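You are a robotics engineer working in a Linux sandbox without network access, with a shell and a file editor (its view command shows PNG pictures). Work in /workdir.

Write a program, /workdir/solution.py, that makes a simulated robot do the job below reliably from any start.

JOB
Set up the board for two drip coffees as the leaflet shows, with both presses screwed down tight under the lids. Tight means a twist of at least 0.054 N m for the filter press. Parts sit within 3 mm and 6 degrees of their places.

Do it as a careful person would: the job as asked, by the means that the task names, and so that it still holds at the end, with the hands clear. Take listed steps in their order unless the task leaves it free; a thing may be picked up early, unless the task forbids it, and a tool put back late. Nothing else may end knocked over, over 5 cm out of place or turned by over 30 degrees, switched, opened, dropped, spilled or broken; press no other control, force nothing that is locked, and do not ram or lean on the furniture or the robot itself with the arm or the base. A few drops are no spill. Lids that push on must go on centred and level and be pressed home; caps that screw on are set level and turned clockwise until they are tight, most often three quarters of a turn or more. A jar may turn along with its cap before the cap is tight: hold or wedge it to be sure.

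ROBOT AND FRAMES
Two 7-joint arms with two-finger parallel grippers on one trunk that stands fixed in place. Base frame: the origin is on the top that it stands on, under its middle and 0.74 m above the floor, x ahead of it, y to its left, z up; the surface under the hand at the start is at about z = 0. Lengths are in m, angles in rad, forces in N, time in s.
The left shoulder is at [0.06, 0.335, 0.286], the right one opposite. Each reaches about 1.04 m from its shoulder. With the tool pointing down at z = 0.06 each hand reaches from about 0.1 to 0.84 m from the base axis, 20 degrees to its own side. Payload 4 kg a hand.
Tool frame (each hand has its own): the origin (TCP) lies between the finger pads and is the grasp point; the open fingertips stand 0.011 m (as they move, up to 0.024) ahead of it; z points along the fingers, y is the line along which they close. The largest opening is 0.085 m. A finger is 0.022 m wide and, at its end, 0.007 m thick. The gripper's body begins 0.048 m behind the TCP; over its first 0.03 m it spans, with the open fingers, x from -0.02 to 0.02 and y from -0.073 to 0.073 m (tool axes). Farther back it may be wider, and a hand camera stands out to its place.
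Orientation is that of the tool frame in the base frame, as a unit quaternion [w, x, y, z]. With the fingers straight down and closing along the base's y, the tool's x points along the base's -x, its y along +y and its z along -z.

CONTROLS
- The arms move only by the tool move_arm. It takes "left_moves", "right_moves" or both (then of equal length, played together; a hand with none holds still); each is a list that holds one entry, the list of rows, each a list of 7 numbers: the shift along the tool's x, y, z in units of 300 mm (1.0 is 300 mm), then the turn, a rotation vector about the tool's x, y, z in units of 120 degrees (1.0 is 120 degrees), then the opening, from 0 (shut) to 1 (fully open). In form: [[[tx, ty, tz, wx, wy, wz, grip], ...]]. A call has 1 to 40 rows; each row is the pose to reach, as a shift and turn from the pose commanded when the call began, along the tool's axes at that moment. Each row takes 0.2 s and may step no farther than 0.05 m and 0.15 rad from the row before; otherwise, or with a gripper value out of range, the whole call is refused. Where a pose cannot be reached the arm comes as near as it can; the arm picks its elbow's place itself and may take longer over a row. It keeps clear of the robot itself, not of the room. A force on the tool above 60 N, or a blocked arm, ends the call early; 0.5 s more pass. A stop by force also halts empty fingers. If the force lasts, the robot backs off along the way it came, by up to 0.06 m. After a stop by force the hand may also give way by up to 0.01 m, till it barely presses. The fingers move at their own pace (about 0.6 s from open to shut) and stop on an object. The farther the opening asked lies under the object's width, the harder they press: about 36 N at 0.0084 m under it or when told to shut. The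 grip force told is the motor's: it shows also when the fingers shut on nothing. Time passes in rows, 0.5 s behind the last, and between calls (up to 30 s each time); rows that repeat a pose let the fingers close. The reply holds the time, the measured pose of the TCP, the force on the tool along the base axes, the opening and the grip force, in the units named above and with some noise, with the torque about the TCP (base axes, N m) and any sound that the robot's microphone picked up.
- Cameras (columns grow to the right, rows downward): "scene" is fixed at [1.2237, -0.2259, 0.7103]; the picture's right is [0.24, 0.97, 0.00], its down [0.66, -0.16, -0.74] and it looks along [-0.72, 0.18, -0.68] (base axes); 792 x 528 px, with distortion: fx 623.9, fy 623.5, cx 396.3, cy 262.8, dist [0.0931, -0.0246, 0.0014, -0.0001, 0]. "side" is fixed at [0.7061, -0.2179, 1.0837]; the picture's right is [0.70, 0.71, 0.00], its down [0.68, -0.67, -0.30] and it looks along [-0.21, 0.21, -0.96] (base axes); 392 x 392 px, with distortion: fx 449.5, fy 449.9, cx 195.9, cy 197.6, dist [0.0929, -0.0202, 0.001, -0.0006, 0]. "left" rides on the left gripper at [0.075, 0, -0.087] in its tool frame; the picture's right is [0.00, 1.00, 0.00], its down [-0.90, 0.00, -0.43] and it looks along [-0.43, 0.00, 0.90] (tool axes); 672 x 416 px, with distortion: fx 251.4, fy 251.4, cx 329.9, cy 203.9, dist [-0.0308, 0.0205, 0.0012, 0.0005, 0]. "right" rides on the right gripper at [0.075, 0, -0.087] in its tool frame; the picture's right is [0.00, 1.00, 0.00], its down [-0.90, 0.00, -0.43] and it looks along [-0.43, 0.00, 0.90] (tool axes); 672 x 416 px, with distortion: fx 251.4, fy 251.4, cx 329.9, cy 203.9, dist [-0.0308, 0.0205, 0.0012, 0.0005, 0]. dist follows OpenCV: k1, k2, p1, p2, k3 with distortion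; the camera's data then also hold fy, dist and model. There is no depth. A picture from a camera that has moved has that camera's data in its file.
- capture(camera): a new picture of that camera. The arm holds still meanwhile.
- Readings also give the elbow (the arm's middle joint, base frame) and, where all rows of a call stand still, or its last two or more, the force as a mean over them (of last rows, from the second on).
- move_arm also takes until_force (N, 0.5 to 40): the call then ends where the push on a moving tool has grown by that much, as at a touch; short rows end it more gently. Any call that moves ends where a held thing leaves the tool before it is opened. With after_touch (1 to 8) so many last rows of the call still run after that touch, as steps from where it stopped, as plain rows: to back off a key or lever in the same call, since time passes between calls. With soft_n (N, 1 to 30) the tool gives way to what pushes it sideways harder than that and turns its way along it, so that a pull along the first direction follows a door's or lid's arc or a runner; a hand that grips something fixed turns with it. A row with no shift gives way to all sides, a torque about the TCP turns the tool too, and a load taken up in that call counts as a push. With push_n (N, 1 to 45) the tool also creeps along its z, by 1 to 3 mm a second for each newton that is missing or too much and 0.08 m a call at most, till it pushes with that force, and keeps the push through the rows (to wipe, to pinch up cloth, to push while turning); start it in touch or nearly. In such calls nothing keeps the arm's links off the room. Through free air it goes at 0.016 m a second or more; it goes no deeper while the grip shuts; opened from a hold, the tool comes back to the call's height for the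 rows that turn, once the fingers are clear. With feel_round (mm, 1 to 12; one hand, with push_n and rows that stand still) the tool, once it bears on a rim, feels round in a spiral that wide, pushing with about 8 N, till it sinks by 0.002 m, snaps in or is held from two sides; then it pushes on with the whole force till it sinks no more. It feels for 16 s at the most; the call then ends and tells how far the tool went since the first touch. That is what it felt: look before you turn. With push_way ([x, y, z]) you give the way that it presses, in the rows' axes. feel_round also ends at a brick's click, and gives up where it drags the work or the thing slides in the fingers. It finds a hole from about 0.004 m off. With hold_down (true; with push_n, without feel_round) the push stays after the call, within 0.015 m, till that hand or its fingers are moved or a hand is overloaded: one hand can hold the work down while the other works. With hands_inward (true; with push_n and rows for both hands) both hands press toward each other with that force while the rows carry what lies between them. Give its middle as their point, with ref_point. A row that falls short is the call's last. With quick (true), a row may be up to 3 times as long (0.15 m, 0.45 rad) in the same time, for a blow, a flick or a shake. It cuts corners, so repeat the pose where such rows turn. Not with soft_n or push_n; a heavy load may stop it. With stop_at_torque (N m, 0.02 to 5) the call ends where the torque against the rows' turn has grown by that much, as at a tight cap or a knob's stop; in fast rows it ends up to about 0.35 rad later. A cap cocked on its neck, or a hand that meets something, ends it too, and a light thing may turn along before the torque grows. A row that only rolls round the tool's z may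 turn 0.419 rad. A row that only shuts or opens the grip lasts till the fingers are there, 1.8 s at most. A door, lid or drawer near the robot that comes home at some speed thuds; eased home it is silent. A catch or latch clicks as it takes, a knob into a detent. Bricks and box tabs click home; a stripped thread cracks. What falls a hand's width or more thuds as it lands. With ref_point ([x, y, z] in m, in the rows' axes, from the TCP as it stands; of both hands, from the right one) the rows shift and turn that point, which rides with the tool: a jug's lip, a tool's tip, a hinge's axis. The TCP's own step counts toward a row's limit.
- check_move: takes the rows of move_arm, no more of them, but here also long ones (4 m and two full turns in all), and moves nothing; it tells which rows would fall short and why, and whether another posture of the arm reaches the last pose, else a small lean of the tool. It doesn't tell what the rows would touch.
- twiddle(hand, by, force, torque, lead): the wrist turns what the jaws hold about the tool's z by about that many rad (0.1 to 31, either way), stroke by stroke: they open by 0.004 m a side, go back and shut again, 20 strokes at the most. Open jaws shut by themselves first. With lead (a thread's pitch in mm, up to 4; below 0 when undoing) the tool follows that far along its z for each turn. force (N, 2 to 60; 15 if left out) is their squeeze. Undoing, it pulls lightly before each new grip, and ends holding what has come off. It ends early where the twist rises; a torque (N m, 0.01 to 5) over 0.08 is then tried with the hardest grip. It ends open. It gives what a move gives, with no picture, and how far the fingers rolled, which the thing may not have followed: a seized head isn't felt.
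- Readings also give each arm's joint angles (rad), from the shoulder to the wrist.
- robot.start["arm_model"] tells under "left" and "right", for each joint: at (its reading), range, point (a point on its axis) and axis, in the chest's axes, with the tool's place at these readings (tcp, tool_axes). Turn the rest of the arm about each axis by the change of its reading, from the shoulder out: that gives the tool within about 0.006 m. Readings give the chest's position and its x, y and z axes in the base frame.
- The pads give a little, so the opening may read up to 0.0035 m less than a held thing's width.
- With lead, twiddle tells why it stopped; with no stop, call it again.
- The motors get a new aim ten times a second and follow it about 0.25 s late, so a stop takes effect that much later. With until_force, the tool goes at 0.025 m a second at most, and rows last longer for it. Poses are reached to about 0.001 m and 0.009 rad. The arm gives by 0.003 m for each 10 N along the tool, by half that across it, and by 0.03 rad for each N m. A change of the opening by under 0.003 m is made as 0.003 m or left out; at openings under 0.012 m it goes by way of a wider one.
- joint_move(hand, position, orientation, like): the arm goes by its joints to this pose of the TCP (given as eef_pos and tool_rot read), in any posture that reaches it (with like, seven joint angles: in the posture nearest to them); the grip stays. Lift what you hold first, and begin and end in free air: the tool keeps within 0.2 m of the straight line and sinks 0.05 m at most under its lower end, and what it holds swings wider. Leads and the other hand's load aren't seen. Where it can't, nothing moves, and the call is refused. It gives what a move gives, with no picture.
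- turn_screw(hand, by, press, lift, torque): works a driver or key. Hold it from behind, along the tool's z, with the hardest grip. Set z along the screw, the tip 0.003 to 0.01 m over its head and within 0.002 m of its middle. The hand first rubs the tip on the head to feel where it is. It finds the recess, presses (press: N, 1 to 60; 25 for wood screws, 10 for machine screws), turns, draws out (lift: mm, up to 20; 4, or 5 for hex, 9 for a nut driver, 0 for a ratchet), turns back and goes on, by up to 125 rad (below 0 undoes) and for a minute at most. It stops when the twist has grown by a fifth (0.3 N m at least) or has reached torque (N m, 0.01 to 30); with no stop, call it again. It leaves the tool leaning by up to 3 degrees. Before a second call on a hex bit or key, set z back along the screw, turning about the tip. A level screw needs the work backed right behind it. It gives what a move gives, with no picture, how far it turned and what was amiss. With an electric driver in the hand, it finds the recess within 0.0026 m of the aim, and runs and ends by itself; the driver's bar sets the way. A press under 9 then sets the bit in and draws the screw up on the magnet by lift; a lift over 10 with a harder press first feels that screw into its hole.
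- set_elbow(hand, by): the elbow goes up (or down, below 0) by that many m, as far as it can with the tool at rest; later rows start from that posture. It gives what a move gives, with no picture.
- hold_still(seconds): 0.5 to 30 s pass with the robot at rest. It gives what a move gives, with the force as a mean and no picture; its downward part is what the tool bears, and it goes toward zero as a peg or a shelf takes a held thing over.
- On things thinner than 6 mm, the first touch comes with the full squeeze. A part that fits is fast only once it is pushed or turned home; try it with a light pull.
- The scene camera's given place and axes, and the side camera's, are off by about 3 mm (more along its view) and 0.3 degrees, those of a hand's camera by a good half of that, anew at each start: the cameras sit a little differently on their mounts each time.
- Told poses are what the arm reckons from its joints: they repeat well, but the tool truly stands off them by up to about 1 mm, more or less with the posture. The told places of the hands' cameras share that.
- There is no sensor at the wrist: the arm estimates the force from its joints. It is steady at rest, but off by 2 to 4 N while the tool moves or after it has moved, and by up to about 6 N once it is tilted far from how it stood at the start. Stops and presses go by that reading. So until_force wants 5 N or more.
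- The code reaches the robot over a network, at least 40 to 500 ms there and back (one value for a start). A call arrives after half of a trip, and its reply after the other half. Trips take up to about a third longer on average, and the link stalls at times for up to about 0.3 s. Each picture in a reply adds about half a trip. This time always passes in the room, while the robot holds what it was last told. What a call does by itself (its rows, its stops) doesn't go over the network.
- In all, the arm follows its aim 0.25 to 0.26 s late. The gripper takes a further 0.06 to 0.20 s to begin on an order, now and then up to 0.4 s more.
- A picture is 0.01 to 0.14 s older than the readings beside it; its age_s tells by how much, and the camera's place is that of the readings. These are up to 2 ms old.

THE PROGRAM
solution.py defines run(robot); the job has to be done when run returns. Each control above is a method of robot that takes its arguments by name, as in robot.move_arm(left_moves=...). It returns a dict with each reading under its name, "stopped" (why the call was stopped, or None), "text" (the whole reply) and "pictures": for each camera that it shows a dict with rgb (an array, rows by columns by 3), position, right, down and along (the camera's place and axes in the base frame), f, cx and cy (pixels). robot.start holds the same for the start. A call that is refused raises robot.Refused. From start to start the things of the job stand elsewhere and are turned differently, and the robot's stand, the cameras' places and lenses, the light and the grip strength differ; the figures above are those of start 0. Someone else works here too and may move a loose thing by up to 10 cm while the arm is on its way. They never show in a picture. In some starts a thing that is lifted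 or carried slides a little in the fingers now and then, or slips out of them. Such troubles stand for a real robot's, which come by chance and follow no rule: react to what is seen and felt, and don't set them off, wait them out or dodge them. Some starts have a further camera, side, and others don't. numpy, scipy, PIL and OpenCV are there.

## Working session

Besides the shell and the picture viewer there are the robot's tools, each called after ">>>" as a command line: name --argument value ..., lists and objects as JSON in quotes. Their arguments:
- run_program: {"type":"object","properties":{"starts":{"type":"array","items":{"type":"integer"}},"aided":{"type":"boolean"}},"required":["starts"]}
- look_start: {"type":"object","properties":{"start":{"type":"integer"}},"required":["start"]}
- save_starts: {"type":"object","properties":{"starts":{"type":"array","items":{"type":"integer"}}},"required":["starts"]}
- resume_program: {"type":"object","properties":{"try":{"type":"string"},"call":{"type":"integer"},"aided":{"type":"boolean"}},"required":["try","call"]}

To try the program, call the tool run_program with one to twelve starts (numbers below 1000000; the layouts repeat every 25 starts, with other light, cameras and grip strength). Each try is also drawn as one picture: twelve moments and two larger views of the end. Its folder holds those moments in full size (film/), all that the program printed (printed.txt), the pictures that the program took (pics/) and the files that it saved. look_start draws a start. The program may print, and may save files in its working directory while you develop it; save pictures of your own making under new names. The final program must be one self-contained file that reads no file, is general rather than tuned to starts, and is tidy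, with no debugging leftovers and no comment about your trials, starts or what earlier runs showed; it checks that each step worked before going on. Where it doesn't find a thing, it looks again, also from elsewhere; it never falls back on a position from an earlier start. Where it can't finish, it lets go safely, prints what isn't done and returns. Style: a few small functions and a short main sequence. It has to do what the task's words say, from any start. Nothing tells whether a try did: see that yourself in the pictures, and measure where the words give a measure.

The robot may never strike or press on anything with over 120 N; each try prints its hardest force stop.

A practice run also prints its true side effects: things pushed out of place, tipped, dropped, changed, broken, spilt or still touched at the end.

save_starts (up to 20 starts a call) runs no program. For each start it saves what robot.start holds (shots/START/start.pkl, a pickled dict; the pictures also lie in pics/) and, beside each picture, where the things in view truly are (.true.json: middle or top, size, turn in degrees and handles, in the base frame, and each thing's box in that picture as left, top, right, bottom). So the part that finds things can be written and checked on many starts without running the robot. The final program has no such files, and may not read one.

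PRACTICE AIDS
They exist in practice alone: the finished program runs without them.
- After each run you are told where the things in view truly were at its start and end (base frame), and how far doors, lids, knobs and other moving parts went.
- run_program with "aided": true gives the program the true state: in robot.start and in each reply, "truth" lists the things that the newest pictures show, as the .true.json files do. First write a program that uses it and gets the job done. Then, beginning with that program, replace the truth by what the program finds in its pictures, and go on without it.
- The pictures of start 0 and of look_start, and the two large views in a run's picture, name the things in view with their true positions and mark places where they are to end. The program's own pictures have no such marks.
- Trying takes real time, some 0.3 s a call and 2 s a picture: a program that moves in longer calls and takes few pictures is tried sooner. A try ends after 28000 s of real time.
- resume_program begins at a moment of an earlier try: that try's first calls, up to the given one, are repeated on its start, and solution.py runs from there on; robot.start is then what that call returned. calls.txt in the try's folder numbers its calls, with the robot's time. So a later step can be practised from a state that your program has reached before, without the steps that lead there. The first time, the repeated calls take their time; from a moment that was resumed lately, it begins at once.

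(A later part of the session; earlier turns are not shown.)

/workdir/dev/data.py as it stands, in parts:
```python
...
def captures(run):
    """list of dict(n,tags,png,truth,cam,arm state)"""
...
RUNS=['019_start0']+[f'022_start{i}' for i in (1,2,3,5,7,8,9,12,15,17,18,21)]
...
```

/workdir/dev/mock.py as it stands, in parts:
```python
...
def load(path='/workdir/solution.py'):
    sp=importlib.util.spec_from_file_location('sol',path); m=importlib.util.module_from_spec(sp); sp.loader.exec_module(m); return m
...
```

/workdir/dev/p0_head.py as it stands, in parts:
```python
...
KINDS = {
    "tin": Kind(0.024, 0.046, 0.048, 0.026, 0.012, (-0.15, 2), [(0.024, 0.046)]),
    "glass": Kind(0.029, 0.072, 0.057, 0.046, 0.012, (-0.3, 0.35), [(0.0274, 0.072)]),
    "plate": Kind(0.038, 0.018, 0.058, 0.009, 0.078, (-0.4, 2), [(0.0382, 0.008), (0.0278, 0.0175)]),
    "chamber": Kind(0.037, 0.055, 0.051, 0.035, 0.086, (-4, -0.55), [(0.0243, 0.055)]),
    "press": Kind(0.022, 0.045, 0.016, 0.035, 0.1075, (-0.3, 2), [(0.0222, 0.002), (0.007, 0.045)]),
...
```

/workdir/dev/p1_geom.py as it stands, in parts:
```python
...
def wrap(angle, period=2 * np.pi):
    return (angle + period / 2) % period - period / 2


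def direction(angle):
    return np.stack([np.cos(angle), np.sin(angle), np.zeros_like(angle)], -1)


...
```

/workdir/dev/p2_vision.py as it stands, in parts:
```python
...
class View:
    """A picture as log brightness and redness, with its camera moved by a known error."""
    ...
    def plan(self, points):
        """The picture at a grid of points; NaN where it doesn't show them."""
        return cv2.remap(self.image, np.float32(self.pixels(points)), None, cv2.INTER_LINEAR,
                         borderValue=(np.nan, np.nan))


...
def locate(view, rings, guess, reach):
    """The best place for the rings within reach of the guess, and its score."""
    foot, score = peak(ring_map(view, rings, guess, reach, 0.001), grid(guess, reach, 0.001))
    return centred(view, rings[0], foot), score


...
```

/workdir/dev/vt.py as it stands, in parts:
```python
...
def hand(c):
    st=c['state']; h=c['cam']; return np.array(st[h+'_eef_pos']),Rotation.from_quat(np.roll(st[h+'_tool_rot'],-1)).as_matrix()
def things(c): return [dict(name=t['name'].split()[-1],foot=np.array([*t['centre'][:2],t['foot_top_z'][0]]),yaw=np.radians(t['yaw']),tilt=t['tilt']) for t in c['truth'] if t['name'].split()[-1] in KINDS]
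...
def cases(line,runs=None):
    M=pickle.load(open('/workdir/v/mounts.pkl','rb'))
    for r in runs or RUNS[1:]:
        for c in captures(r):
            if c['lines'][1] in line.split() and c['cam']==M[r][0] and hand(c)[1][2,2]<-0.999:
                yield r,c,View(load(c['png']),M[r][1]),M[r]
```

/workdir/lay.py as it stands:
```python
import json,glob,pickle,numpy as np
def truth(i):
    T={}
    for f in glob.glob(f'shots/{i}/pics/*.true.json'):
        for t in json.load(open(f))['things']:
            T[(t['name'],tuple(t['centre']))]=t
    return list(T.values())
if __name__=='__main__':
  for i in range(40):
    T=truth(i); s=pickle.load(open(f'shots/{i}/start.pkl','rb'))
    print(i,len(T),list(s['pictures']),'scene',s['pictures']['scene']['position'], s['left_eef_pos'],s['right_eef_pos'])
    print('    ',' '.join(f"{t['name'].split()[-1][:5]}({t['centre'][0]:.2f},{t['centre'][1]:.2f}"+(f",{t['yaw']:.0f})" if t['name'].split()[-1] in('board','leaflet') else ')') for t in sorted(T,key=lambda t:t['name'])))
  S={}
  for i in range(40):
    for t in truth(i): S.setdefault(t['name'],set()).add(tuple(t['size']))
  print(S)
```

View /workdir/v/m.png

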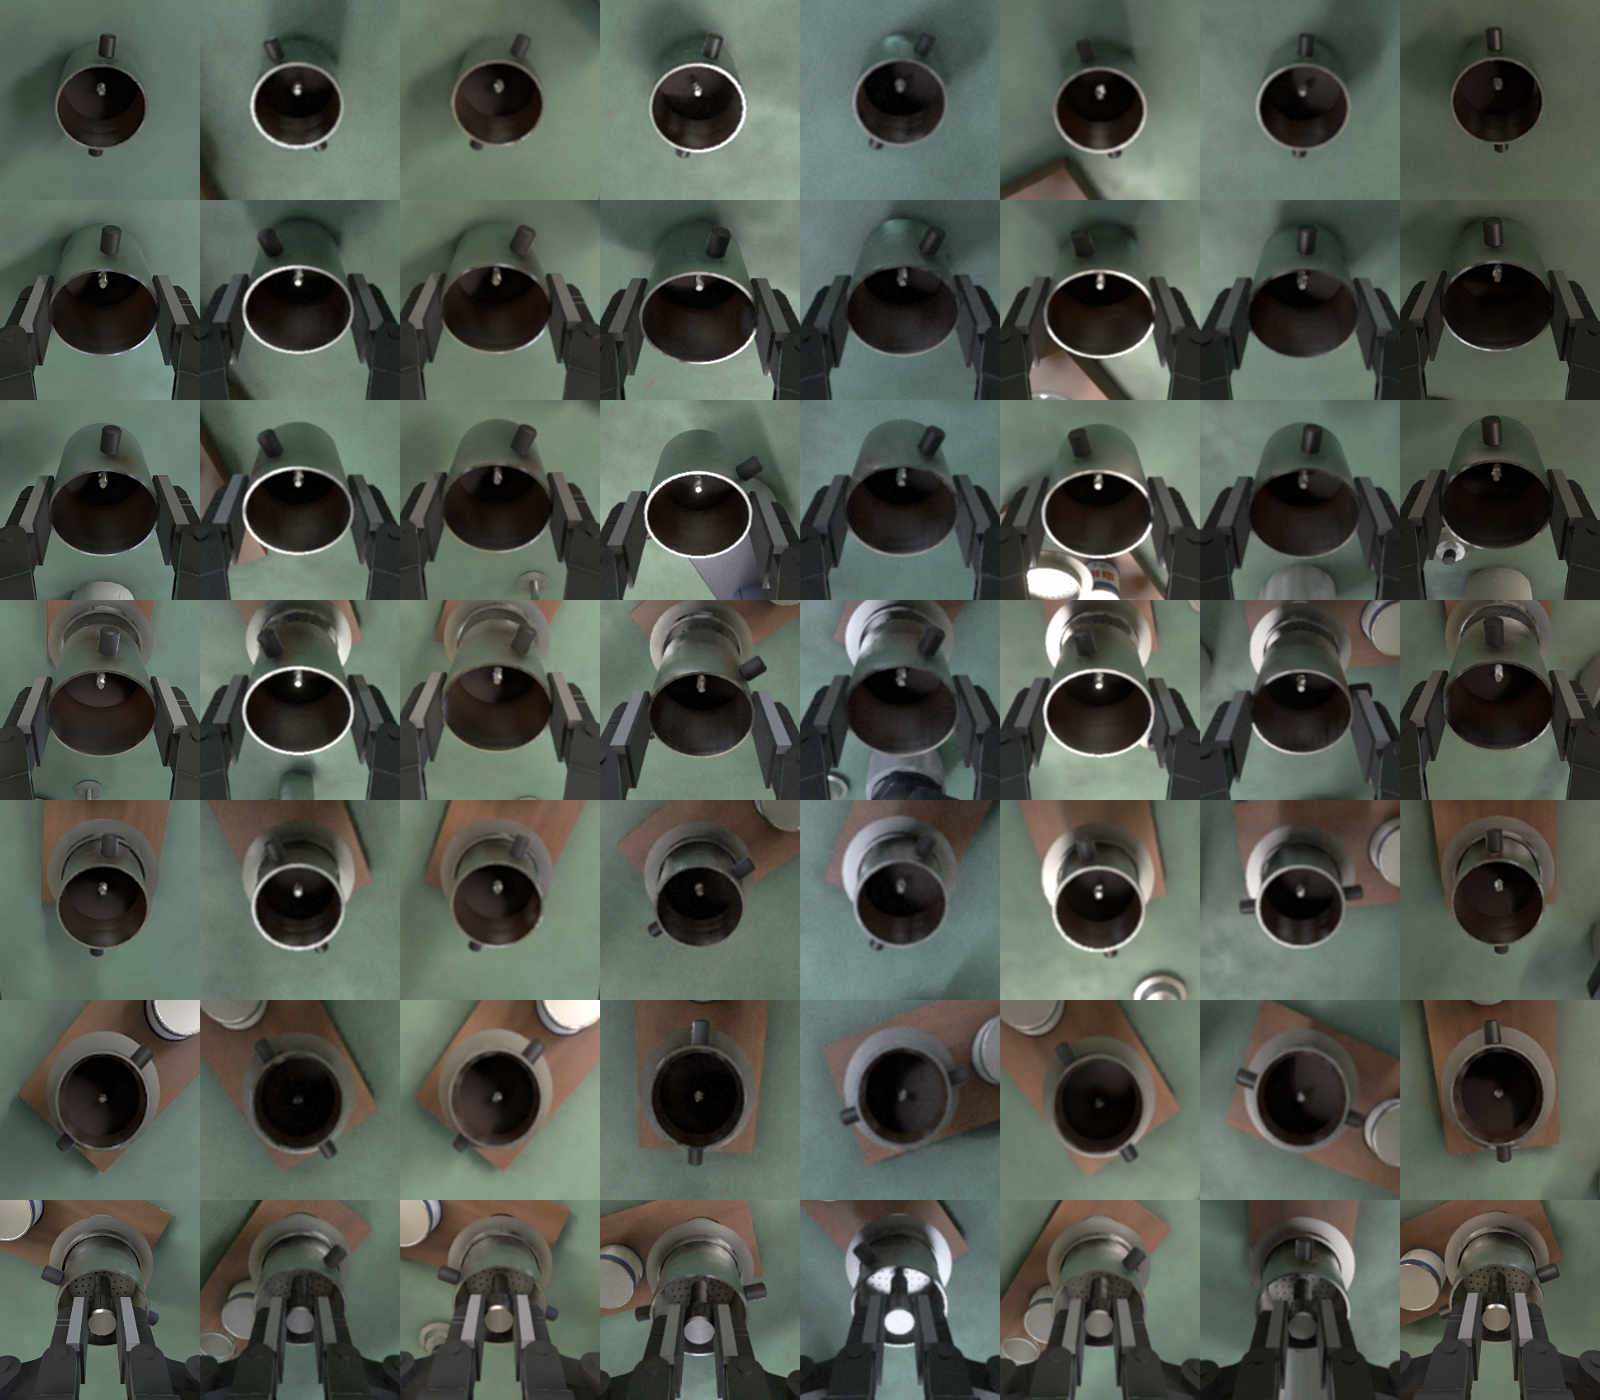

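```bash
cd /workdir && cat >> dev/p2_vision.py <<'EOF'


def handle_yaw(view, foot, guess=0.0, reach=np.pi / 2):
    """The direction of a chamber's two dark handles, within reach of the guess."""
    yaws = guess + np.arange(-reach, reach, 0.005)
    spokes = direction(yaws[:, None, None] + [[0], [np.pi]])
    axis = foot + spokes * np.linspace(R0, R1, 8)[:, None] + [0, 0, HZ]
    across = np.cross(spokes, axis - view.position)
    across /= np.linalg.norm(across, axis=-1, keepdims=True)
    edges = [np.subtract(*(view.plan((axis + side * r * across).reshape(len(yaws), -1, 3))[..., 0]
                           for r in (HR + HD, HR - HD))) for side in (-1, 1)]
    edges = np.nan_to_num(np.tanh(np.array(edges) / HS)).reshape(2, len(yaws), 2, -1).mean(-1)
    score = COMB(edges)
    return yaws[score.argmax()], score.max()
R0,R1,HZ,HR,HD,HS=0.029,0.036,0.042,0.004,0.001,0.3
COMB=lambda e:(e.min(0)+e.mean(0)).sum(-1)
EOF
cat > dev/t_h1.py <<'EOF'
exec(open('/workdir/dev/vt.py').read())
D={}
for line in ['pick:514','pick:531','pick:533','lower:547','install:699','seat:614','screw_down:676 screw_down:686']:
    for r,c,V,M in cases(line):
        p,R=hand(c); q=p+(R[:,0]*0.06 if 'seat' in line else 0)
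        T=[t for t in things(c) if t['name']=='chamber' and np.hypot(*(t['foot']-q)[:2])<0.012 and t['tilt']<2]
        if T and len(D.get(line,[]))<150 and (c['n']%3==0 or 'screw' not in line):
            f=T[0]['foot'].copy()
            if abs(f[2]-0.086)<0.0015 and line not in('pick:533','lower:547'): f[2]=0.086
            g,s=locate(V,KINDS['chamber'].rings,f,0.004)
            D.setdefault(line,[]).append((V,g,T[0]['yaw'],r,c['n'],s,((g-f)@R)[:2]*1000))
for line,L in D.items():
    e=np.array([x[6] for x in L]); print(line,len(L),'ring score',np.percentile([x[5] for x in L],[0,10,50]).round(2),'err mean',e.mean(0).round(1),'sd',e.std(0).round(1),'max',abs(e).max(0).round(1))
for par in sys.argv[1:]:
    exec(par); print(par)
    for line,L in D.items():
        o=[handle_yaw(V,g) for V,g,*_ in L]; e=np.degrees([wrap(a[0]-x[2],np.pi) for a,x in zip(o,L)]); ok=abs(e)<5
        print('  %-14s bad %d/%d'%(line[:14],(~ok).sum(),len(L)),'mean %.2f sd %.2f max %.1f'%(e[ok].mean(),e[ok].std(),abs(e[ok]).max()),'score',np.percentile([a[1] for a in o],[0,10,50]).round(2),[(x[3][4:],x[4],round(v)) for x,v,k in zip(L,e,ok) if not k][:5])
EOF
python3 dev/t_h1.py 'HZ=0.042' 'HZ=0.040' 'HZ=0.044' 'HZ=0.042;HR=0.0035' 'HR=0.0045'  'HR=0.004;HS=0.15' 'HS=0.6' 'HS=0.3;HD=0.0015'
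```

```text
pick:514 22 ring score [0.91 0.92 0.93] err mean [-0.1  0. ] sd [0.7 0.6] max [1.2 1.6]
pick:531 22 ring score [0.83 0.83 0.86] err mean [-0.5  0.1] sd [0.8 0.5] max [1.8 1.4]
pick:533 20 ring score [0.82 0.83 0.85] err mean [-0.6 -0. ] sd [0.7 0.6] max [1.7 1.2]
lower:547 28 ring score [0.41 0.45 0.84] err mean [-0.6 -0.2] sd [1.1 0.4] max [3.2 1. ]
install:699 28 ring score [0.69 0.78 0.87] err mean [-0.5 -0.3] sd [0.8 0.4] max [1.8 1. ]
seat:614 10 ring score [0.8  0.83 0.87] err mean [-0.2 -0.2] sd [0.8 0.5] max [1.3 0.9]
screw_down:676 screw_down:686 44 ring score [0.42 0.44 0.47] err mean [-0.9 -0.5] sd [0.5 0.9] max [2.2 1.9]
HZ=0.042
  pick:514       bad 0/22 mean -0.17 sd 0.56 max 1.1 score [1.3  1.47 2.6 ] []
  pick:531       bad 3/22 mean 0.19 sd 1.25 max 2.8 score [0.96 1.01 1.49] [('start12', 364, 15), ('start15', 417, 13), ('start15', 498, 84)]
  pick:533       bad 2/20 mean -0.13 sd 1.48 max 2.8 score [0.83 1.58 1.76] [('start15', 419, 13), ('start15', 500, 48)]
  lower:547      bad 7/28 mean 0.17 sd 1.34 max 4.6 score [0.65 1.12 1.4 ] [('start3', 318, -8), ('start5', 367, 58), ('start8', 476, 31), ('start12', 397, -8), ('start15', 427, 12)]
  install:699    bad 3/28 mean -0.15 sd 0.56 max 1.4 score [0.82 1.11 2.39] [('start8', 456, 40), ('start8', 480, -9), ('start12', 354, 10)]
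  seat:614       bad 0/10 mean -0.50 sd 0.46 max 1.0 score [2.47 2.94 3.24] []
  screw_down:676 bad 20/44 mean 0.08 sd 1.78 max 3.8 score [0.76 1.18 1.85] [('start3', 345, 43), ('start3', 369, -17), ('start3', 465, -7), ('start3', 477, -6), ('start9', 372, -15)]
HZ=0.040
  pick:514       bad 0/22 mean -0.10 sd 0.59 max 1.4 score [0.99 1.5  2.23] []
  pick:531       bad 1/22 mean -0.00 sd 0.93 max 1.5 score [0.87 0.95 1.35] [('start15', 417, 48)]
  pick:533       bad 2/20 mean -0.15 sd 0.83 max 1.5 score [0.78 1.52 1.78] [('start15', 419, 14), ('start15', 500, 49)]
  lower:547      bad 6/28 mean 0.33 sd 1.23 max 4.6 score [0.62 0.98 1.44] [('start3', 240, 78), ('start3', 318, -8), ('start8', 476, 6), ('start12', 397, -8), ('start17', 307, 15)]
  install:699    bad 6/28 mean -0.15 sd 0.68 max 1.5 score [0.65 0.93 2.1 ] [('start3', 298, -10), ('start8', 456, 39), ('start8', 480, 19), ('start12', 354, -18), ('start12', 401, -11)]
  seat:614       bad 0/10 mean -0.47 sd 0.53 max 1.0 score [2.7  3.01 3.3 ] []
  screw_down:676 bad 19/44 mean -0.52 sd 1.34 max 4.8 score [0.75 1.1  1.89] [('start3', 345, 44), ('start3', 369, 44), ('start3', 393, -19), ('start3', 465, -7), ('start9', 372, -15)]
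HZ=0.044
  pick:514       bad 0/22 mean -0.34 sd 0.99 max 4.2 score [0.85 1.28 2.49] []
  pick:531       bad 2/22 mean -0.02 sd 1.63 max 3.5 score [0.69 0.99 1.73] [('start12', 364, 14), ('start15', 417, 47)]
  pick:533       bad 1/20 mean -0.12 sd 2.13 max 3.3 score [0.67 1.72 2.02] [('start15', 419, 16)]
  lower:547      bad 7/28 mean 0.65 sd 1.86 max 4.8 score [0.95 1.02 1.49] [('start3', 318, -8), ('start5', 367, 58), ('start8', 476, 31), ('start12', 397, -8), ('start15', 427, 7)]
  install:699    bad 2/28 mean -0.33 sd 1.24 max 3.6 score [0.76 1.08 1.8 ] [('start8', 480, -8), ('start12', 354, 10)]
  seat:614       bad 0/10 mean -0.56 sd 0.56 max 1.3 score [2.2  2.79 3.17] []
  screw_down:676 bad 21/44 mean 1.25 sd 3.17 max 4.8 score [0.83 1.16 1.7 ] [('start3', 345, 55), ('start3', 465, -6), ('start8', 492, -7), ('start9', 372, -14), ('start9', 396, -20)]
HZ=0.042;HR=0.0035
  pick:514       bad 2/22 mean -0.22 sd 0.77 max 2.2 score [0.83 0.9  1.82] [('start5', 328, 9), ('start9', 261, -9)]
  pick:531       bad 2/22 mean 0.20 sd 1.34 max 4.1 score [0.7  0.88 1.47] [('start15', 317, -8), ('start15', 417, 14)]
  pick:533       bad 2/20 mean 0.16 sd 1.39 max 3.8 score [0.89 1.08 1.77] [('start15', 419, 14), ('start15', 500, 48)]
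  lower:547      bad 5/28 mean -0.09 sd 1.54 max 4.9 score [0.87 1.2  1.45] [('start3', 318, -8), ('start5', 367, 25), ('start12', 397, -8), ('start15', 427, 6), ('start17', 307, 14)]
  install:699    bad 3/28 mean -0.21 sd 0.48 max 1.2 score [0.78 1.07 1.83] [('start8', 480, -8), ('start9', 279, -9), ('start12', 354, 9)]
  seat:614       bad 0/10 mean -0.47 sd 0.54 max 1.2 score [1.64 2.1  3.08] []
  screw_down:676 bad 23/44 mean -0.28 sd 2.30 max 4.7 score [0.85 1.04 1.58] [('start3', 369, 5), ('start3', 393, -19), ('start3', 465, -7), ('start3', 477, -5), ('start9', 372, -15)]
HR=0.0045
  pick:514       bad 2/22 mean -0.01 sd 0.67 max 1.6 score [0.87 1.22 2.52] [('start12', 359, 18), ('start15', 493, 12)]
  pick:531       bad 5/22 mean -0.13 sd 0.79 max 2.4 score [0.74 0.81 1.37] [('start9', 266, 12), ('start12', 339, 6), ('start12', 364, 16), ('start15', 417, 48), ('start15', 498, 83)]
  pick:533       bad 2/20 mean -0.10 sd 1.02 max 1.9 score [0.73 1.52 1.82] [('start15', 419, 16), ('start15', 500, 48)]
  lower:547      bad 8/28 mean -0.14 sd 1.55 max 4.9 score [0.62 0.85 1.35] [('start1', 227, 6), ('start3', 318, -7), ('start5', 367, 58), ('start12', 350, -88), ('start12', 397, -8)]
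  install:699    bad 4/28 mean 0.06 sd 1.11 max 3.0 score [0.83 1.19 1.85] [('start3', 298, -10), ('start8', 480, 19), ('start12', 354, 11), ('start21', 358, 10)]
  seat:614       bad 0/10 mean -0.50 sd 0.62 max 1.5 score [1.6  2.13 2.95] []
  screw_down:676 bad 20/44 mean 0.31 sd 1.06 max 2.4 score [0.58 1.16 1.77] [('start3', 345, 43), ('start3', 369, -18), ('start3', 465, -7), ('start3', 477, 19), ('start9', 372, -14)]
HR=0.004;HS=0.15
  pick:514       bad 0/22 mean -0.19 sd 0.58 max 1.3 score [1.79 1.87 3.26] []
  pick:531       bad 4/22 mean -0.14 sd 1.23 max 2.6 score [1.14 1.2  1.81] [('start9', 266, 12), ('start12', 364, 15), ('start15', 417, 47), ('start15', 498, 84)]
  pick:533       bad 2/20 mean -0.10 sd 1.76 max 2.9 score [0.93 1.63 1.9 ] [('start15', 419, 13), ('start15', 500, 48)]
  lower:547      bad 10/28 mean 0.08 sd 1.31 max 4.3 score [0.95 1.46 1.65] [('start3', 240, 80), ('start3', 318, -45), ('start5', 367, 26), ('start8', 476, 7), ('start12', 397, -8)]
  install:699    bad 4/28 mean -0.14 sd 0.61 max 1.5 score [0.94 1.54 2.87] [('start3', 298, -9), ('start8', 456, -17), ('start8', 480, -8), ('start12', 354, 10)]
  seat:614       bad 0/10 mean -0.59 sd 0.57 max 1.3 score [2.95 3.64 3.84] []
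  screw_down:676 bad 22/44 mean -0.10 sd 1.49 max 4.1 score [0.99 1.32 2.25] [('start3', 345, 43), ('start3', 369, -17), ('start3', 465, -7), ('start3', 477, -6), ('start9', 372, -15)]
HS=0.6
  pick:514       bad 0/22 mean -0.13 sd 0.58 max 1.0 score [0.77 0.93 1.66] []
  pick:531       bad 3/22 mean 0.22 sd 1.06 max 2.5 score [0.63 0.68 1.02] [('start12', 364, 15), ('start15', 417, 15), ('start15', 498, 84)]
  pick:533       bad 2/20 mean -0.07 sd 1.19 max 2.5 score [0.62 1.2  1.42] [('start15', 419, 14), ('start15', 500, 48)]
  lower:547      bad 7/28 mean 0.14 sd 1.42 max 4.9 score [0.48 0.73 1.  ] [('start3', 318, -8), ('start5', 367, 59), ('start8', 476, 31), ('start12', 397, -8), ('start15', 427, 12)]
  install:699    bad 3/28 mean -0.17 sd 0.53 max 1.5 score [0.61 0.75 1.59] [('start8', 456, 40), ('start8', 480, 18), ('start12', 354, 10)]
  seat:614       bad 0/10 mean -0.50 sd 0.45 max 1.0 score [1.77 1.98 2.29] []
  screw_down:676 bad 19/44 mean 0.19 sd 1.76 max 3.4 score [0.53 0.81 1.29] [('start3', 345, -18), ('start3', 369, -17), ('start3', 465, -7), ('start3', 477, -6), ('start9', 372, -15)]
HS=0.3;HD=0.0015
  pick:514       bad 2/22 mean -0.31 sd 0.91 max 1.9 score [1.02 1.19 2.3 ] [('start5', 328, 10), ('start15', 493, 12)]
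  pick:531       bad 4/22 mean 0.21 sd 1.80 max 2.6 score [0.88 0.95 1.48] [('start9', 266, 12), ('start12', 364, 15), ('start15', 417, 14), ('start15', 498, 85)]
  pick:533       bad 2/20 mean 0.06 sd 1.90 max 3.3 score [0.88 1.56 1.9 ] [('start15', 419, 14), ('start15', 500, 48)]
  lower:547      bad 8/28 mean 0.62 sd 1.56 max 4.9 score [0.62 1.14 1.49] [('start3', 240, 81), ('start3', 318, -8), ('start5', 367, 58), ('start8', 476, 8), ('start12', 397, -8)]
  install:699    bad 6/28 mean -0.30 sd 1.02 max 2.2 score [0.75 0.97 2.51] [('start3', 298, -9), ('start8', 456, -18), ('start8', 480, -8), ('start12', 354, -18), ('start12', 401, -11)]
  seat:614       bad 0/10 mean -0.90 sd 0.82 max 1.8 score [2.37 2.78 3.29] []
  screw_down:676 bad 21/44 mean -0.03 sd 2.01 max 4.8 score [0.85 1.12 2.23] [('start3', 345, 44), ('start3', 369, 44), ('start3', 465, -7), ('start9', 372, -15), ('start12', 411, -10)]
```

```bash
cd /workdir && ls runs | tail -8; for r in $(ls -d runs/02[3-9]* runs/03* 2>/dev/null | tail -2); do echo == $r; cut -c1-230 $r/printed.txt | head -120; done
```

```text
022_start21
022_start3
022_start5
022_start7
022_start8
022_start9
023_start1
024_start1
== runs/023_start1
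start z0.2570 F [-0.7  0.7 -1.6] T [-0.02 -0.13 -0.06] w 0.0375 gl:[0, 0],160 pl:[1, 0],-23 ch:[0, 0],-11 pr:[0, 0],51 diff 298.0 
touch 0 0.1523
pressed 0 10 z0.1760 F [-1.8  0.2  9.5] T [-0.06 -0.26  0.07] w 0.0 gl:[0, 0],160 pl:[1, 0],-23 ch:[1, 0],-11 pr:[1, 0],51 diff 298.0 
  turned z0.1757 F [-2.   1.3 10. ] T [-0.14 -0.11  0.04] w 0.0 gl:[0, 0],160 pl:[1, 0],-23 ch:[2, 0],-12 pr:[2, 1],-40 diff 28.0 
  lifted z0.1863 F [-1.2  1.7 -2.2] T [-0.1  -0.23 -0.05] w 0.0 gl:[0, 0],159 pl:[-1, -1],-23 ch:[0, 0],-12 pr:[0, 0],-41 diff 29.0 
touch 0 0.1521
pressed 0 25 z0.1756 F [-3.4 -2.7 25.3] T [-0.14  0.13 -0.01] w 0.0 gl:[0, 0],159,t1 pl:[0, 0],-23,t1 ch:[1, 1],-12,t1 pr:[1, 1],-40,t1 diff 28.0 
  turned z0.1753 F [-3.8 -0.6 23.7] T [-0.18 -0.12 -0.06] w 0.0 gl:[1, 1],159 pl:[1, 0],-23 ch:[2, 1],-13,t1 pr:[2, 1],-132,t1 diff 119.0 
  lifted z0.1782 F [-0.4  0.8 -1.7] T [-0.07 -0.13 -0.04] w 0.0 gl:[1, 0],159 pl:[1, 1],-23 ch:[1, 1],-12 pr:[1, 1],-131 diff 119.0 
touch 0.008 0.1522
pressed 0.008 10 z0.1756 F [-0.7 -0.1  9.9] T [-0.01 -0.04 -0.02] w 0.0081 gl:[1, 1],160 pl:[0, 1],-23 ch:[0, 1],-11 pr:[0, 1],-71 diff 60.0 
  turned z0.1755 F [-2.   1.8  9.2] T [ 0.12 -0.35  0.07] w 0.0093 gl:[1, 0],159 pl:[2, -1],-24 ch:[2, -2],-13,t1 pr:[2, -2],-163,t1 diff 150.0 
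  lifted z0.1858 F [-0.5  0.  -1.3] T [ 0.03 -0.16 -0.08] w 0.0081 gl:[1, 0],159 pl:[2, 1],-24 ch:[2, 1],-13 pr:[2, 1],-162 diff 149.0 
touch 0.008 0.1521
pressed 0.008 25 z0.1754 F [-2.8 -1.9 25.5] T [-0.14 -0.39 -0.03] w 0.0093 gl:[2, 1],159,t1 pl:[3, 2],-24,t1 ch:[4, 2],-13,t1 pr:[5, 2],-162,t2 diff 149.0 
  turned z0.1748 F [-3.3  1.2 24. ] T [-0.04 -0.03 -0.02] w 0.0096 gl:[1, 1],158 pl:[2, 2],-25 ch:[4, 1],-14,t1 pr:[4, 1],107,t1 diff 239.0 
  lifted z0.1774 F [-0.8  0.2 -2.4] T [-0.07 -0.12 -0.02] w 0.0081 gl:[1, 1],158 pl:[1, 2],-23 ch:[1, 3],-11 pr:[1, 3],109 diff 240.0 
touch 0.012 0.1518
pressed 0.012 25 z0.1753 F [-2.1 -1.6 26.8] T [ 0.14  0.14 -0.01] w 0.0015 gl:[1, 1],159 pl:[1, 2],-23 ch:[1, 3],-10 pr:[1, 3],173 diff 177.0 
  turned z0.1725 F [-2.6  2.4 22.8] T [ 0.2  -0.05  0.01] w 0.0165 gl:[1, 1],158 pl:[3, 1],-23 ch:[4, 0],-11 pr:[4, 0],83,t1 diff 266.0 
Traceback (most recent call last):
  File "solution.py", line 427, in run
    a.go(P(top+0.015,-0.8),step=0.005); state(a,xy,'  lifted')
    ~~~~^^^^^^^^^^^^^^^^^^^^^^^^^^^^^^
  File "solution.py", line 292, in go
    raise Trouble(f"the {self.side} arm was stopped on its way")
<run_path>.Trouble: the right arm was stopped on its way
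== runs/024_start1
start z0.2570 F [-0.7  0.7 -1.6] T [-0.02 -0.13 -0.06] w 0.0375 gl:[1, 0],160 pl:[2, 0],-23 ch:[1, 0],-11 pr:[1, 0],51 diff 298.0 
   cmd [-1.3 -0.7 -3.5] is [ 0.1  0.  -0.8] [0.2 0.2 4.3]
   cmd [-1.6 -0.9 -4.5] is [ 0.2 -0.1 -0.7] [0.1 0.1 6.3]
stroke 0 [-1.3  0.8  5.7] 0.1664 q3 0.344 z0.1721 F [ 0.   1.4 -2.6] T [-0.08  0.03 -0.04] w 0.0297 gl:[1, -1],159 pl:[2, 0],-23 ch:[1, 0],-12 pr:[1, 0],-86 diff 74.0 
      turned 136.0
stroke 1 [-0.2  1.4  4.8] 0.1664 q3 0.346 z0.1722 F [-0.1  0.5 -2.3] T [-0.1  -0.01  0.01] w 0.03 gl:[1, -1],159 pl:[2, 0],-23 ch:[1, -1],-14 pr:[1, -1],136 diff 210.0 
      turned 272.0
stroke 2 [-0.3 -0.1  2.7] 0.1669 q3 0.368 z0.1726 F [ 0.   0.4 -2.2] T [ 0.02 -0.07 -0.07] w 0.03 gl:[1, -1],159 pl:[1, 0],-26 ch:[1, 0],-17 pr:[1, 0],-1 diff 344.0 
      turned 406.0
stroke 3 [-0.2  0.6  6. ] 0.1665 q3 0.384 z0.1724 F [-0.9  0.5 -2.4] T [ 0.03 -0.22 -0.14] w 0.03 gl:[1, -1],159 pl:[1, 0],-26 ch:[1, 0],-19 pr:[1, 0],-138 diff 119.0 
      turned 541.0
stroke 4 [-0.6 -1.3  6.4] 0.1662 q3 0.407 z0.1718 F [-0.3 -0.3 -0.8] T [ 0.12 -0.13 -0.1 ] w 0.03 gl:[0, -1],158 pl:[1, 0],-26 ch:[1, 0],-20 pr:[1, 0],85 diff 255.0 
      turned 677.0
stroke 5 [-0.6  0.9  5.5] 0.1663 q3 0.426 z0.1722 F [-0.8  0.7 -2.7] T [-0.12 -0.18  0.01] w 0.03 gl:[0, -1],158 pl:[1, 0],-26 ch:[1, 0],-21 pr:[1, 0],-51 diff 30.0 
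      turned 812.0
stroke 6 [-1.  -0.3  5.3] 0.1659 q3 0.431 z0.1720 F [-0.3  0.4 -2.1] T [-0.03 -0.23 -0.05] w 0.03 gl:[0, -1],158 pl:[1, 0],-27 ch:[0, 0],-23 pr:[0, 0],173 diff 164.0 
      turned 946.0
stroke 7 [-0.9 -0.3  6.5] 0.1659 q3 0.469 z0.1721 F [-1.2  0.1 -2.7] T [ 0.06 -0.22 -0.06] w 0.0297 gl:[0, -1],158 pl:[1, 0],-27 ch:[0, 0],-24 pr:[0, 0],37 diff 299.0 
      turned 1081.0
stroke 8 [-0.6  1.4  5.3] 0.1664 q3 0.468 z0.1726 F [-1.2 -0.2 -1.7] T [ 0.16 -0.22 -0.02] w 0.0297 gl:[0, -1],158 pl:[1, 0],-27 ch:[0, 0],-25 pr:[0, 0],-100 diff 75.0 
      turned 1217.0
stroke 9 [-1.6  0.2  6.4] 0.1660 q3 0.499 z0.1724 F [-1.2  0.2 -2.7] T [-0.11 -0.3  -0.06] w 0.03 gl:[0, -1],157 pl:[1, 0],-28 ch:[0, 0],-27 pr:[0, 0],122 diff 211.0 
      turned 1353.0
stroke 10 [0.3 1.1 7. ] 0.1665 q3 0.281 z0.1721 F [-0.8  1.2 -1.8] T [-0.09 -0.17 -0.07] w 0.03 gl:[0, -1],157 pl:[1, 0],-28 ch:[0, 0],-27 pr:[0, 0],81 diff 252.0 
      turned 1394.0
touch 0 0.1492
   cmd [-1.6 -1.  -4. ] is [-0.5 -0.4 -0.7] [0.8 0.8 4.4]
   cmd [-2.2 -1.4 -8. ] is [-0.1 -0.3 -0.9] [-0.2  0.3 11.9]
   cmd [-2.4 -1.3 -9.1] is [-0.2  0.  -1. ] [ 0.2 -0.1 13.8]
pressed 0 14 z0.1727 F [ 0.2 -0.1 13.8] T [-0.15  0.06 -0.02] w 0.0 gl:[0, -1],157 pl:[1, 0],-28 ch:[0, 0],-27 pr:[0, 0],81 diff 252.0 
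      turned 1394.0
  turned z0.1727 F [-0.6  1.3 11.9] T [-0.12 -0.03  0.02] w 0.0 gl:[0, -1],157 pl:[1, 0],-28 ch:[0, 0],-27 pr:[0, 0],67 diff 266.0 
      turned 1408.0
  turned z0.1726 F [-0.4  1.  13.6] T [-0.05  0.02  0.04] w 0.0 gl:[0, -1],157 pl:[1, 0],-28 ch:[1, 0],-28 pr:[0, 0],53 diff 279.0 
      turned 1421.0
  turned z0.1728 F [-0.1  0.5 14. ] T [-0.14 -0.11  0.04] w 0.0 gl:[0, -1],157 pl:[1, 0],-29 ch:[1, 0],-30 pr:[1, 0],39 diff 291.0 
      turned 1433.0
  turned z0.1728 F [ 0.6  0.7 13. ] T [-0.07  0.02  0.08] w 0.0 gl:[0, -1],156 pl:[0, 0],-38 ch:[0, 0],-40 pr:[0, 0],27 diff 293.0 
      turned 1435.0
  lifted z0.1853 F [-1.   0.7 -2.6] T [-0.03 -0.2  -0.04] w 0.0 gl:[0, -1],156 pl:[1, 0],-38 ch:[0, 0],-40 pr:[0, 0],27 diff 293.0 
      turned 1435.0
touch 0 0.149
   cmd [-1.5 -1.1 -4. ] is [ 0.1  0.3 -0.6] [0.1 0.4 4.3]
   cmd [-2.6 -1.9 -8. ] is [-0.6 -0.4 -0.6] [ 0.5  1.1 11.3]
   cmd [ -3.2  -2.3 -12. ] is [-0.2 -0.4 -0.8] [-0.7  0.3 18.8]
   cmd [ -3.4  -2.3 -13.6] is [-0.6 -0.6 -0.9] [-0.3  0.7 20.4]
   cmd [ -3.2  -2.  -14.3] is [ 0.  -0.2 -1. ] [-1.7 -0.3 22.4]
pressed 0 22 z0.1725 F [-1.7 -0.3 22.4] T [-0.13 -0.05 -0.01] w 0.0 gl:[0, -1],156 pl:[1, 0],-38 ch:[0, 0],-40 pr:[0, 0],27 diff 293.0 
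      turned 1435.0
  turned z0.1725 F [-1.  -1.5 22.4] T [-0.04 -0.01  0.08] w 0.0 gl:[0, -1],156 pl:[0, 0],-38 ch:[0, 1],-42 pr:[0, 1],20 diff 298.0 
      turned 1440.0
  turned z0.1724 F [-1.6 -0.9 22.4] T [-0.24 -0.03  0.06] w 0.0 gl:[0, 0],156 pl:[1, 1],-39 ch:[1, 1],-44 pr:[1, 1],18 diff 298.0 
      turned 1440.0
  turned z0.1724 F [-1.1 -2.6 22.7] T [ 0.09 -0.11  0.14] w 0.0 gl:[0, 0],155 pl:[0, 1],-41 ch:[0, 2],-48 pr:[0, 2],15 diff 297.0 
      turned 1439.0
  turned z0.1725 F [-1.6 -2.1 22.5] T [ 0.11 -0.06  0.12] w 0.0 gl:[0, 0],154 pl:[0, 1],-45 ch:[0, 2],-54 pr:[0, 2],9 diff 297.0 
      turned 1439.0
  lifted z0.1851 F [-0.7 -0.4 -1.6] T [ 0.06 -0.2   0.02] w 0.0 gl:[0, 0],154 pl:[1, 0],-45 ch:[1, 0],-54 pr:[1, 0],9 diff 297.0 
      turned 1439.0
touch 0.008 0.1492
   cmd [-1.5 -0.9 -4. ] is [-0.4  0.2 -0.8] [0.3 1.1 4.5]
   cmd [-2.2 -1.7 -8. ] is [-0.7  0.2 -1.1] [ 0.1  0.6 11.5]
   cmd [ -2.8  -2.5 -12. ] is [-0.6  0.  -1.3] [-0.6  1.3 19.2]
   cmd [ -2.7  -2.7 -13.3] is [-0.6 -0.1 -1.3] [-0.8  1.4 20.9]
pressed 0.008 22 z0.1727 F [-0.8  1.4 20.9] T [0.07 0.03 0.01] w 0.0081 gl:[0, 0],154 pl:[0, -1],-45 ch:[0, 0],-54 pr:[0, 0],9 diff 297.0 
      turned 1439.0
  turned z0.1728 F [-1.3 -0.2 20.4] T [0.1  0.16 0.08] w 0.0081 gl:[1, 0],154 pl:[0, -1],-46 ch:[1, 0],-55 pr:[1, 0],7 diff 298.0 
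      turned 1440.0
  turned z0.1727 F [-1.6 -0.8 20.6] T [0.07 0.01 0.1 ] w 0.0081 gl:[1, 0],153 pl:[1, 0],-47 ch:[1, 1],-58,t1 pr:[1, 1],4,t1 diff 298.0 
      turned 1440.0
  turned z0.1727 F [-2.5 -0.9 21.6] T [ 0.12 -0.12  0.13] w 0.0081 gl:[1, 0],153 pl:[1, 0],-48 ch:[2, 1],-61 pr:[2, 1],2,t1 diff 297.0 
      turned 1439.0
  turned z0.1726 F [-1.3  1.  20. ] T [ 0.1  -0.13  0.  ] w 0.0075 gl:[1, 0],152 pl:[2, 0],-51 ch:[3, 1],-65 pr:[3, 1],-2 diff 297.0 
      turned 1439.0
  lifted z0.1861 F [-0.1  0.4 -2.7] T [-0.01 -0.06  0.01] w 0.0081 gl:[1, 0],152 pl:[2, 0],-51 ch:[3, 0],-65 pr:[3, 0],-2 diff 297.0 
      turned 1439.0
```

```bash
cd /workdir && sed -i 's/^WP=0$/WP=0.5/; s/^R0,R1,HZ,HR,HD,HS=.*/R0,R1,HZ,HR,HD,HS=0.029,0.036,0.041,0.004,0.001,0.5/' dev/p2_vision.py && cat > dev/t_ih.py <<'EOF'
exec(open('/workdir/dev/vt.py').read())
M=pickle.load(open('/workdir/v/mounts.pkl','rb')); D=[]
for r in RUNS[1:]:
    ref=None
    for c in captures(r):
        if c['cam'] not in('left','right'): continue
        if 'screw_down' in c['tags'] or 'recover' in c['tags']: ref=None; continue
        p,R=hand(c); line=c['lines'][1]; T=things(c)
        if not T or c['state'][c['cam']+'_gripper_width']<0.01: continue
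        V=View(load(c['png']),M[r][1] if c['cam']==M[r][0] else np.zeros(6))
        if line=='pick:531':
            t=min(T,key=lambda t:np.linalg.norm(t['foot']-p-R[:,2]*0.04)); ref=(t['name'],V,p,R,t['foot'])
        elif ref and line in('seat:614','lower:547','set_aside:581'):
            n,V0,p0,R0,f0=ref; guess=p+R@((f0-p0)@R0); t=min(T,key=lambda t:np.linalg.norm(t['foot']-guess)+(t['name']!=n))
            if np.linalg.norm(t['foot']-guess)<0.01: D.append((line,n,V0,p0,R0,f0,V,p,R,(t['foot']-guess)@R*1000,r,c['n']))
for par in sys.argv[1:]:
    exec(par); print(par); E={}
    for line,n,V0,p0,R0,f0,V,p,R,true,r,k in D:
        g0,s0=locate(V0,KINDS[n].rings,f0,0.003); guess=p+R@((g0-p0)@R0)
        g,s=locate(V,KINDS[n].rings,guess,0.006); d=(g-guess)@R*1000
        E.setdefault((line,n),[]).append((np.linalg.norm(d),np.linalg.norm(true),s0,s,r[9:],k,d.round(1),true.round(1)))
    for key,L in sorted(E.items()):
        calm=[x for x in L if x[1]<1.8]
        print(key,len(L),'calm',np.percentile([x[0] for x in calm],[50,90,100]).round(2),'s0 %.2f s %.2f'%(min(x[2] for x in L),min(x[3] for x in L)),'|',' '.join(f'{x[4]}:{x[5]} {x[0]:.1f}/{x[1]:.1f}' for x in L if x[1]>=1.8 or x[0]>1))
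EOF
python3 dev/t_ih.py 'WIN=0.0015' 'WIN=0.0025'
```

```text
WIN=0.0015
('lower:547', 'chamber') 23 calm [0.58 0.93 1.38] s0 0.81 s 0.79 | 3:294 1.4/1.1 15:508 2.2/2.6
('lower:547', 'glass') 35 calm [0.51 0.95 1.35] s0 0.73 s 0.73 | 1:132 0.3/2.7 5:159 2.7/3.2 7:172 1.4/0.7 8:175 3.3/3.0 18:155 1.1/0.3
('lower:547', 'plate') 28 calm [1.18 1.95 3.78] s0 0.64 s 0.56 | 1:180 1.1/0.6 1:203 1.3/0.8 2:204 1.7/1.4 3:194 1.3/0.6 3:217 1.3/0.7 5:241 1.5/0.8 5:266 1.7/0.8 8:229 1.2/0.6 8:277 1.1/0.6 9:229 1.6/0.3 9:252 1.6/0.5 12:277 1.2/0.2 12:302 3.8/0.8 17:237 3.1/0.5 21:231 1.9/1.1 21:259 1.4/1.9 21:283 2.0/0.7
('lower:547', 'press') 11 calm [0.74 1.3  1.35] s0 0.50 s 0.48 | 1:299 1.1/0.2 9:356 1.3/0.5 15:531 1.0/0.4 15:726 2.7/5.3 21:354 1.3/0.3
('lower:547', 'tin') 13 calm [0.47 0.72 1.06] s0 0.74 s 0.72 | 1:82 1.1/1.1
('seat:614', 'chamber') 18 calm [0.72 1.   1.2 ] s0 0.83 s 0.78 | 3:291 1.2/1.3 15:505 1.8/2.2 21:303 1.2/0.7
('seat:614', 'glass') 24 calm [0.59 0.97 1.42] s0 0.73 s 0.72 | 2:176 1.1/2.0 3:165 1.1/0.7 5:156 3.6/3.4 8:172 3.9/3.9 21:119 1.4/1.4
('seat:614', 'plate') 21 calm [1.13 1.49 1.85] s0 0.64 s 0.54 | 2:201 1.1/0.7 3:191 1.9/0.9 7:194 1.2/0.5 8:226 1.2/0.7 8:274 1.5/0.9 9:226 1.0/1.5 9:249 1.1/0.2 12:274 1.1/0.6 12:322 1.0/0.7 15:245 1.4/1.0 17:234 1.5/0.8 18:242 1.2/0.8 21:228 1.2/1.4 21:280 1.7/0.5
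('seat:614', 'press') 10 calm [0.44 1.26 1.41] s0 0.50 s 0.49 | 1:296 1.4/0.7 15:528 1.8/2.1 15:749 1.2/0.8
('seat:614', 'tin') 12 calm [0.51 1.19 1.25] s0 0.74 s 0.67 | 1:79 1.2/1.2 2:126 1.2/1.4 8:87 1.0/1.0
('set_aside:581', 'chamber') 5 calm [0.92 0.95 0.96] s0 0.81 s 0.77 | 
('set_aside:581', 'glass') 11 calm [0.46 0.55 0.68] s0 0.80 s 0.71 | 1:130 0.6/3.0
('set_aside:581', 'plate') 8 calm [1.09 1.41 1.65] s0 0.64 s 0.62 | 8:252 1.0/0.8 12:220 1.1/3.6 12:300 1.2/0.8 15:273 1.2/0.8 17:211 1.6/1.5 21:257 1.7/2.2Traceback (most recent call last):
  File "/workdir/dev/t_ih.py", line 24, in <module>
    print(key,len(L),'calm',np.percentile([x[0] for x in calm],[50,90,100]).round(2),'s0 %.2f s %.2f'%(min(x[2] for x in L),min(x[3] for x in L)),'|',' '.join(f'{x[4]}:{x[5]} {x[0]:.1f}/{x[1]:.1f}' for x in L if x[1]>=1.8 or x[0]>1))
                            ~~~~~~~~~~~~~^^^^^^^^^^^^^^^^^^^^^^^^^^^^^^^^^^
    return _quantile_unchecked(
        a, q, axis, out, overwrite_input, method, keepdims, weights)
    return _ureduce(a,
                    func=_quantile_ureduce_func,
    ...<5 lines>...
                    overwrite_input=overwrite_input,
                    method=method)
    r = func(a, **kwargs)
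    result = _quantile(arr,
                       quantiles=q,
    ...<2 lines>...
                       out=out,
                       weights=wgt)
    slices_having_nans = np.isnan(arr[-1, ...])
                                  ~~~^^^^^^^^^
IndexError: index -1 is out of bounds for axis 0 with size 0
```

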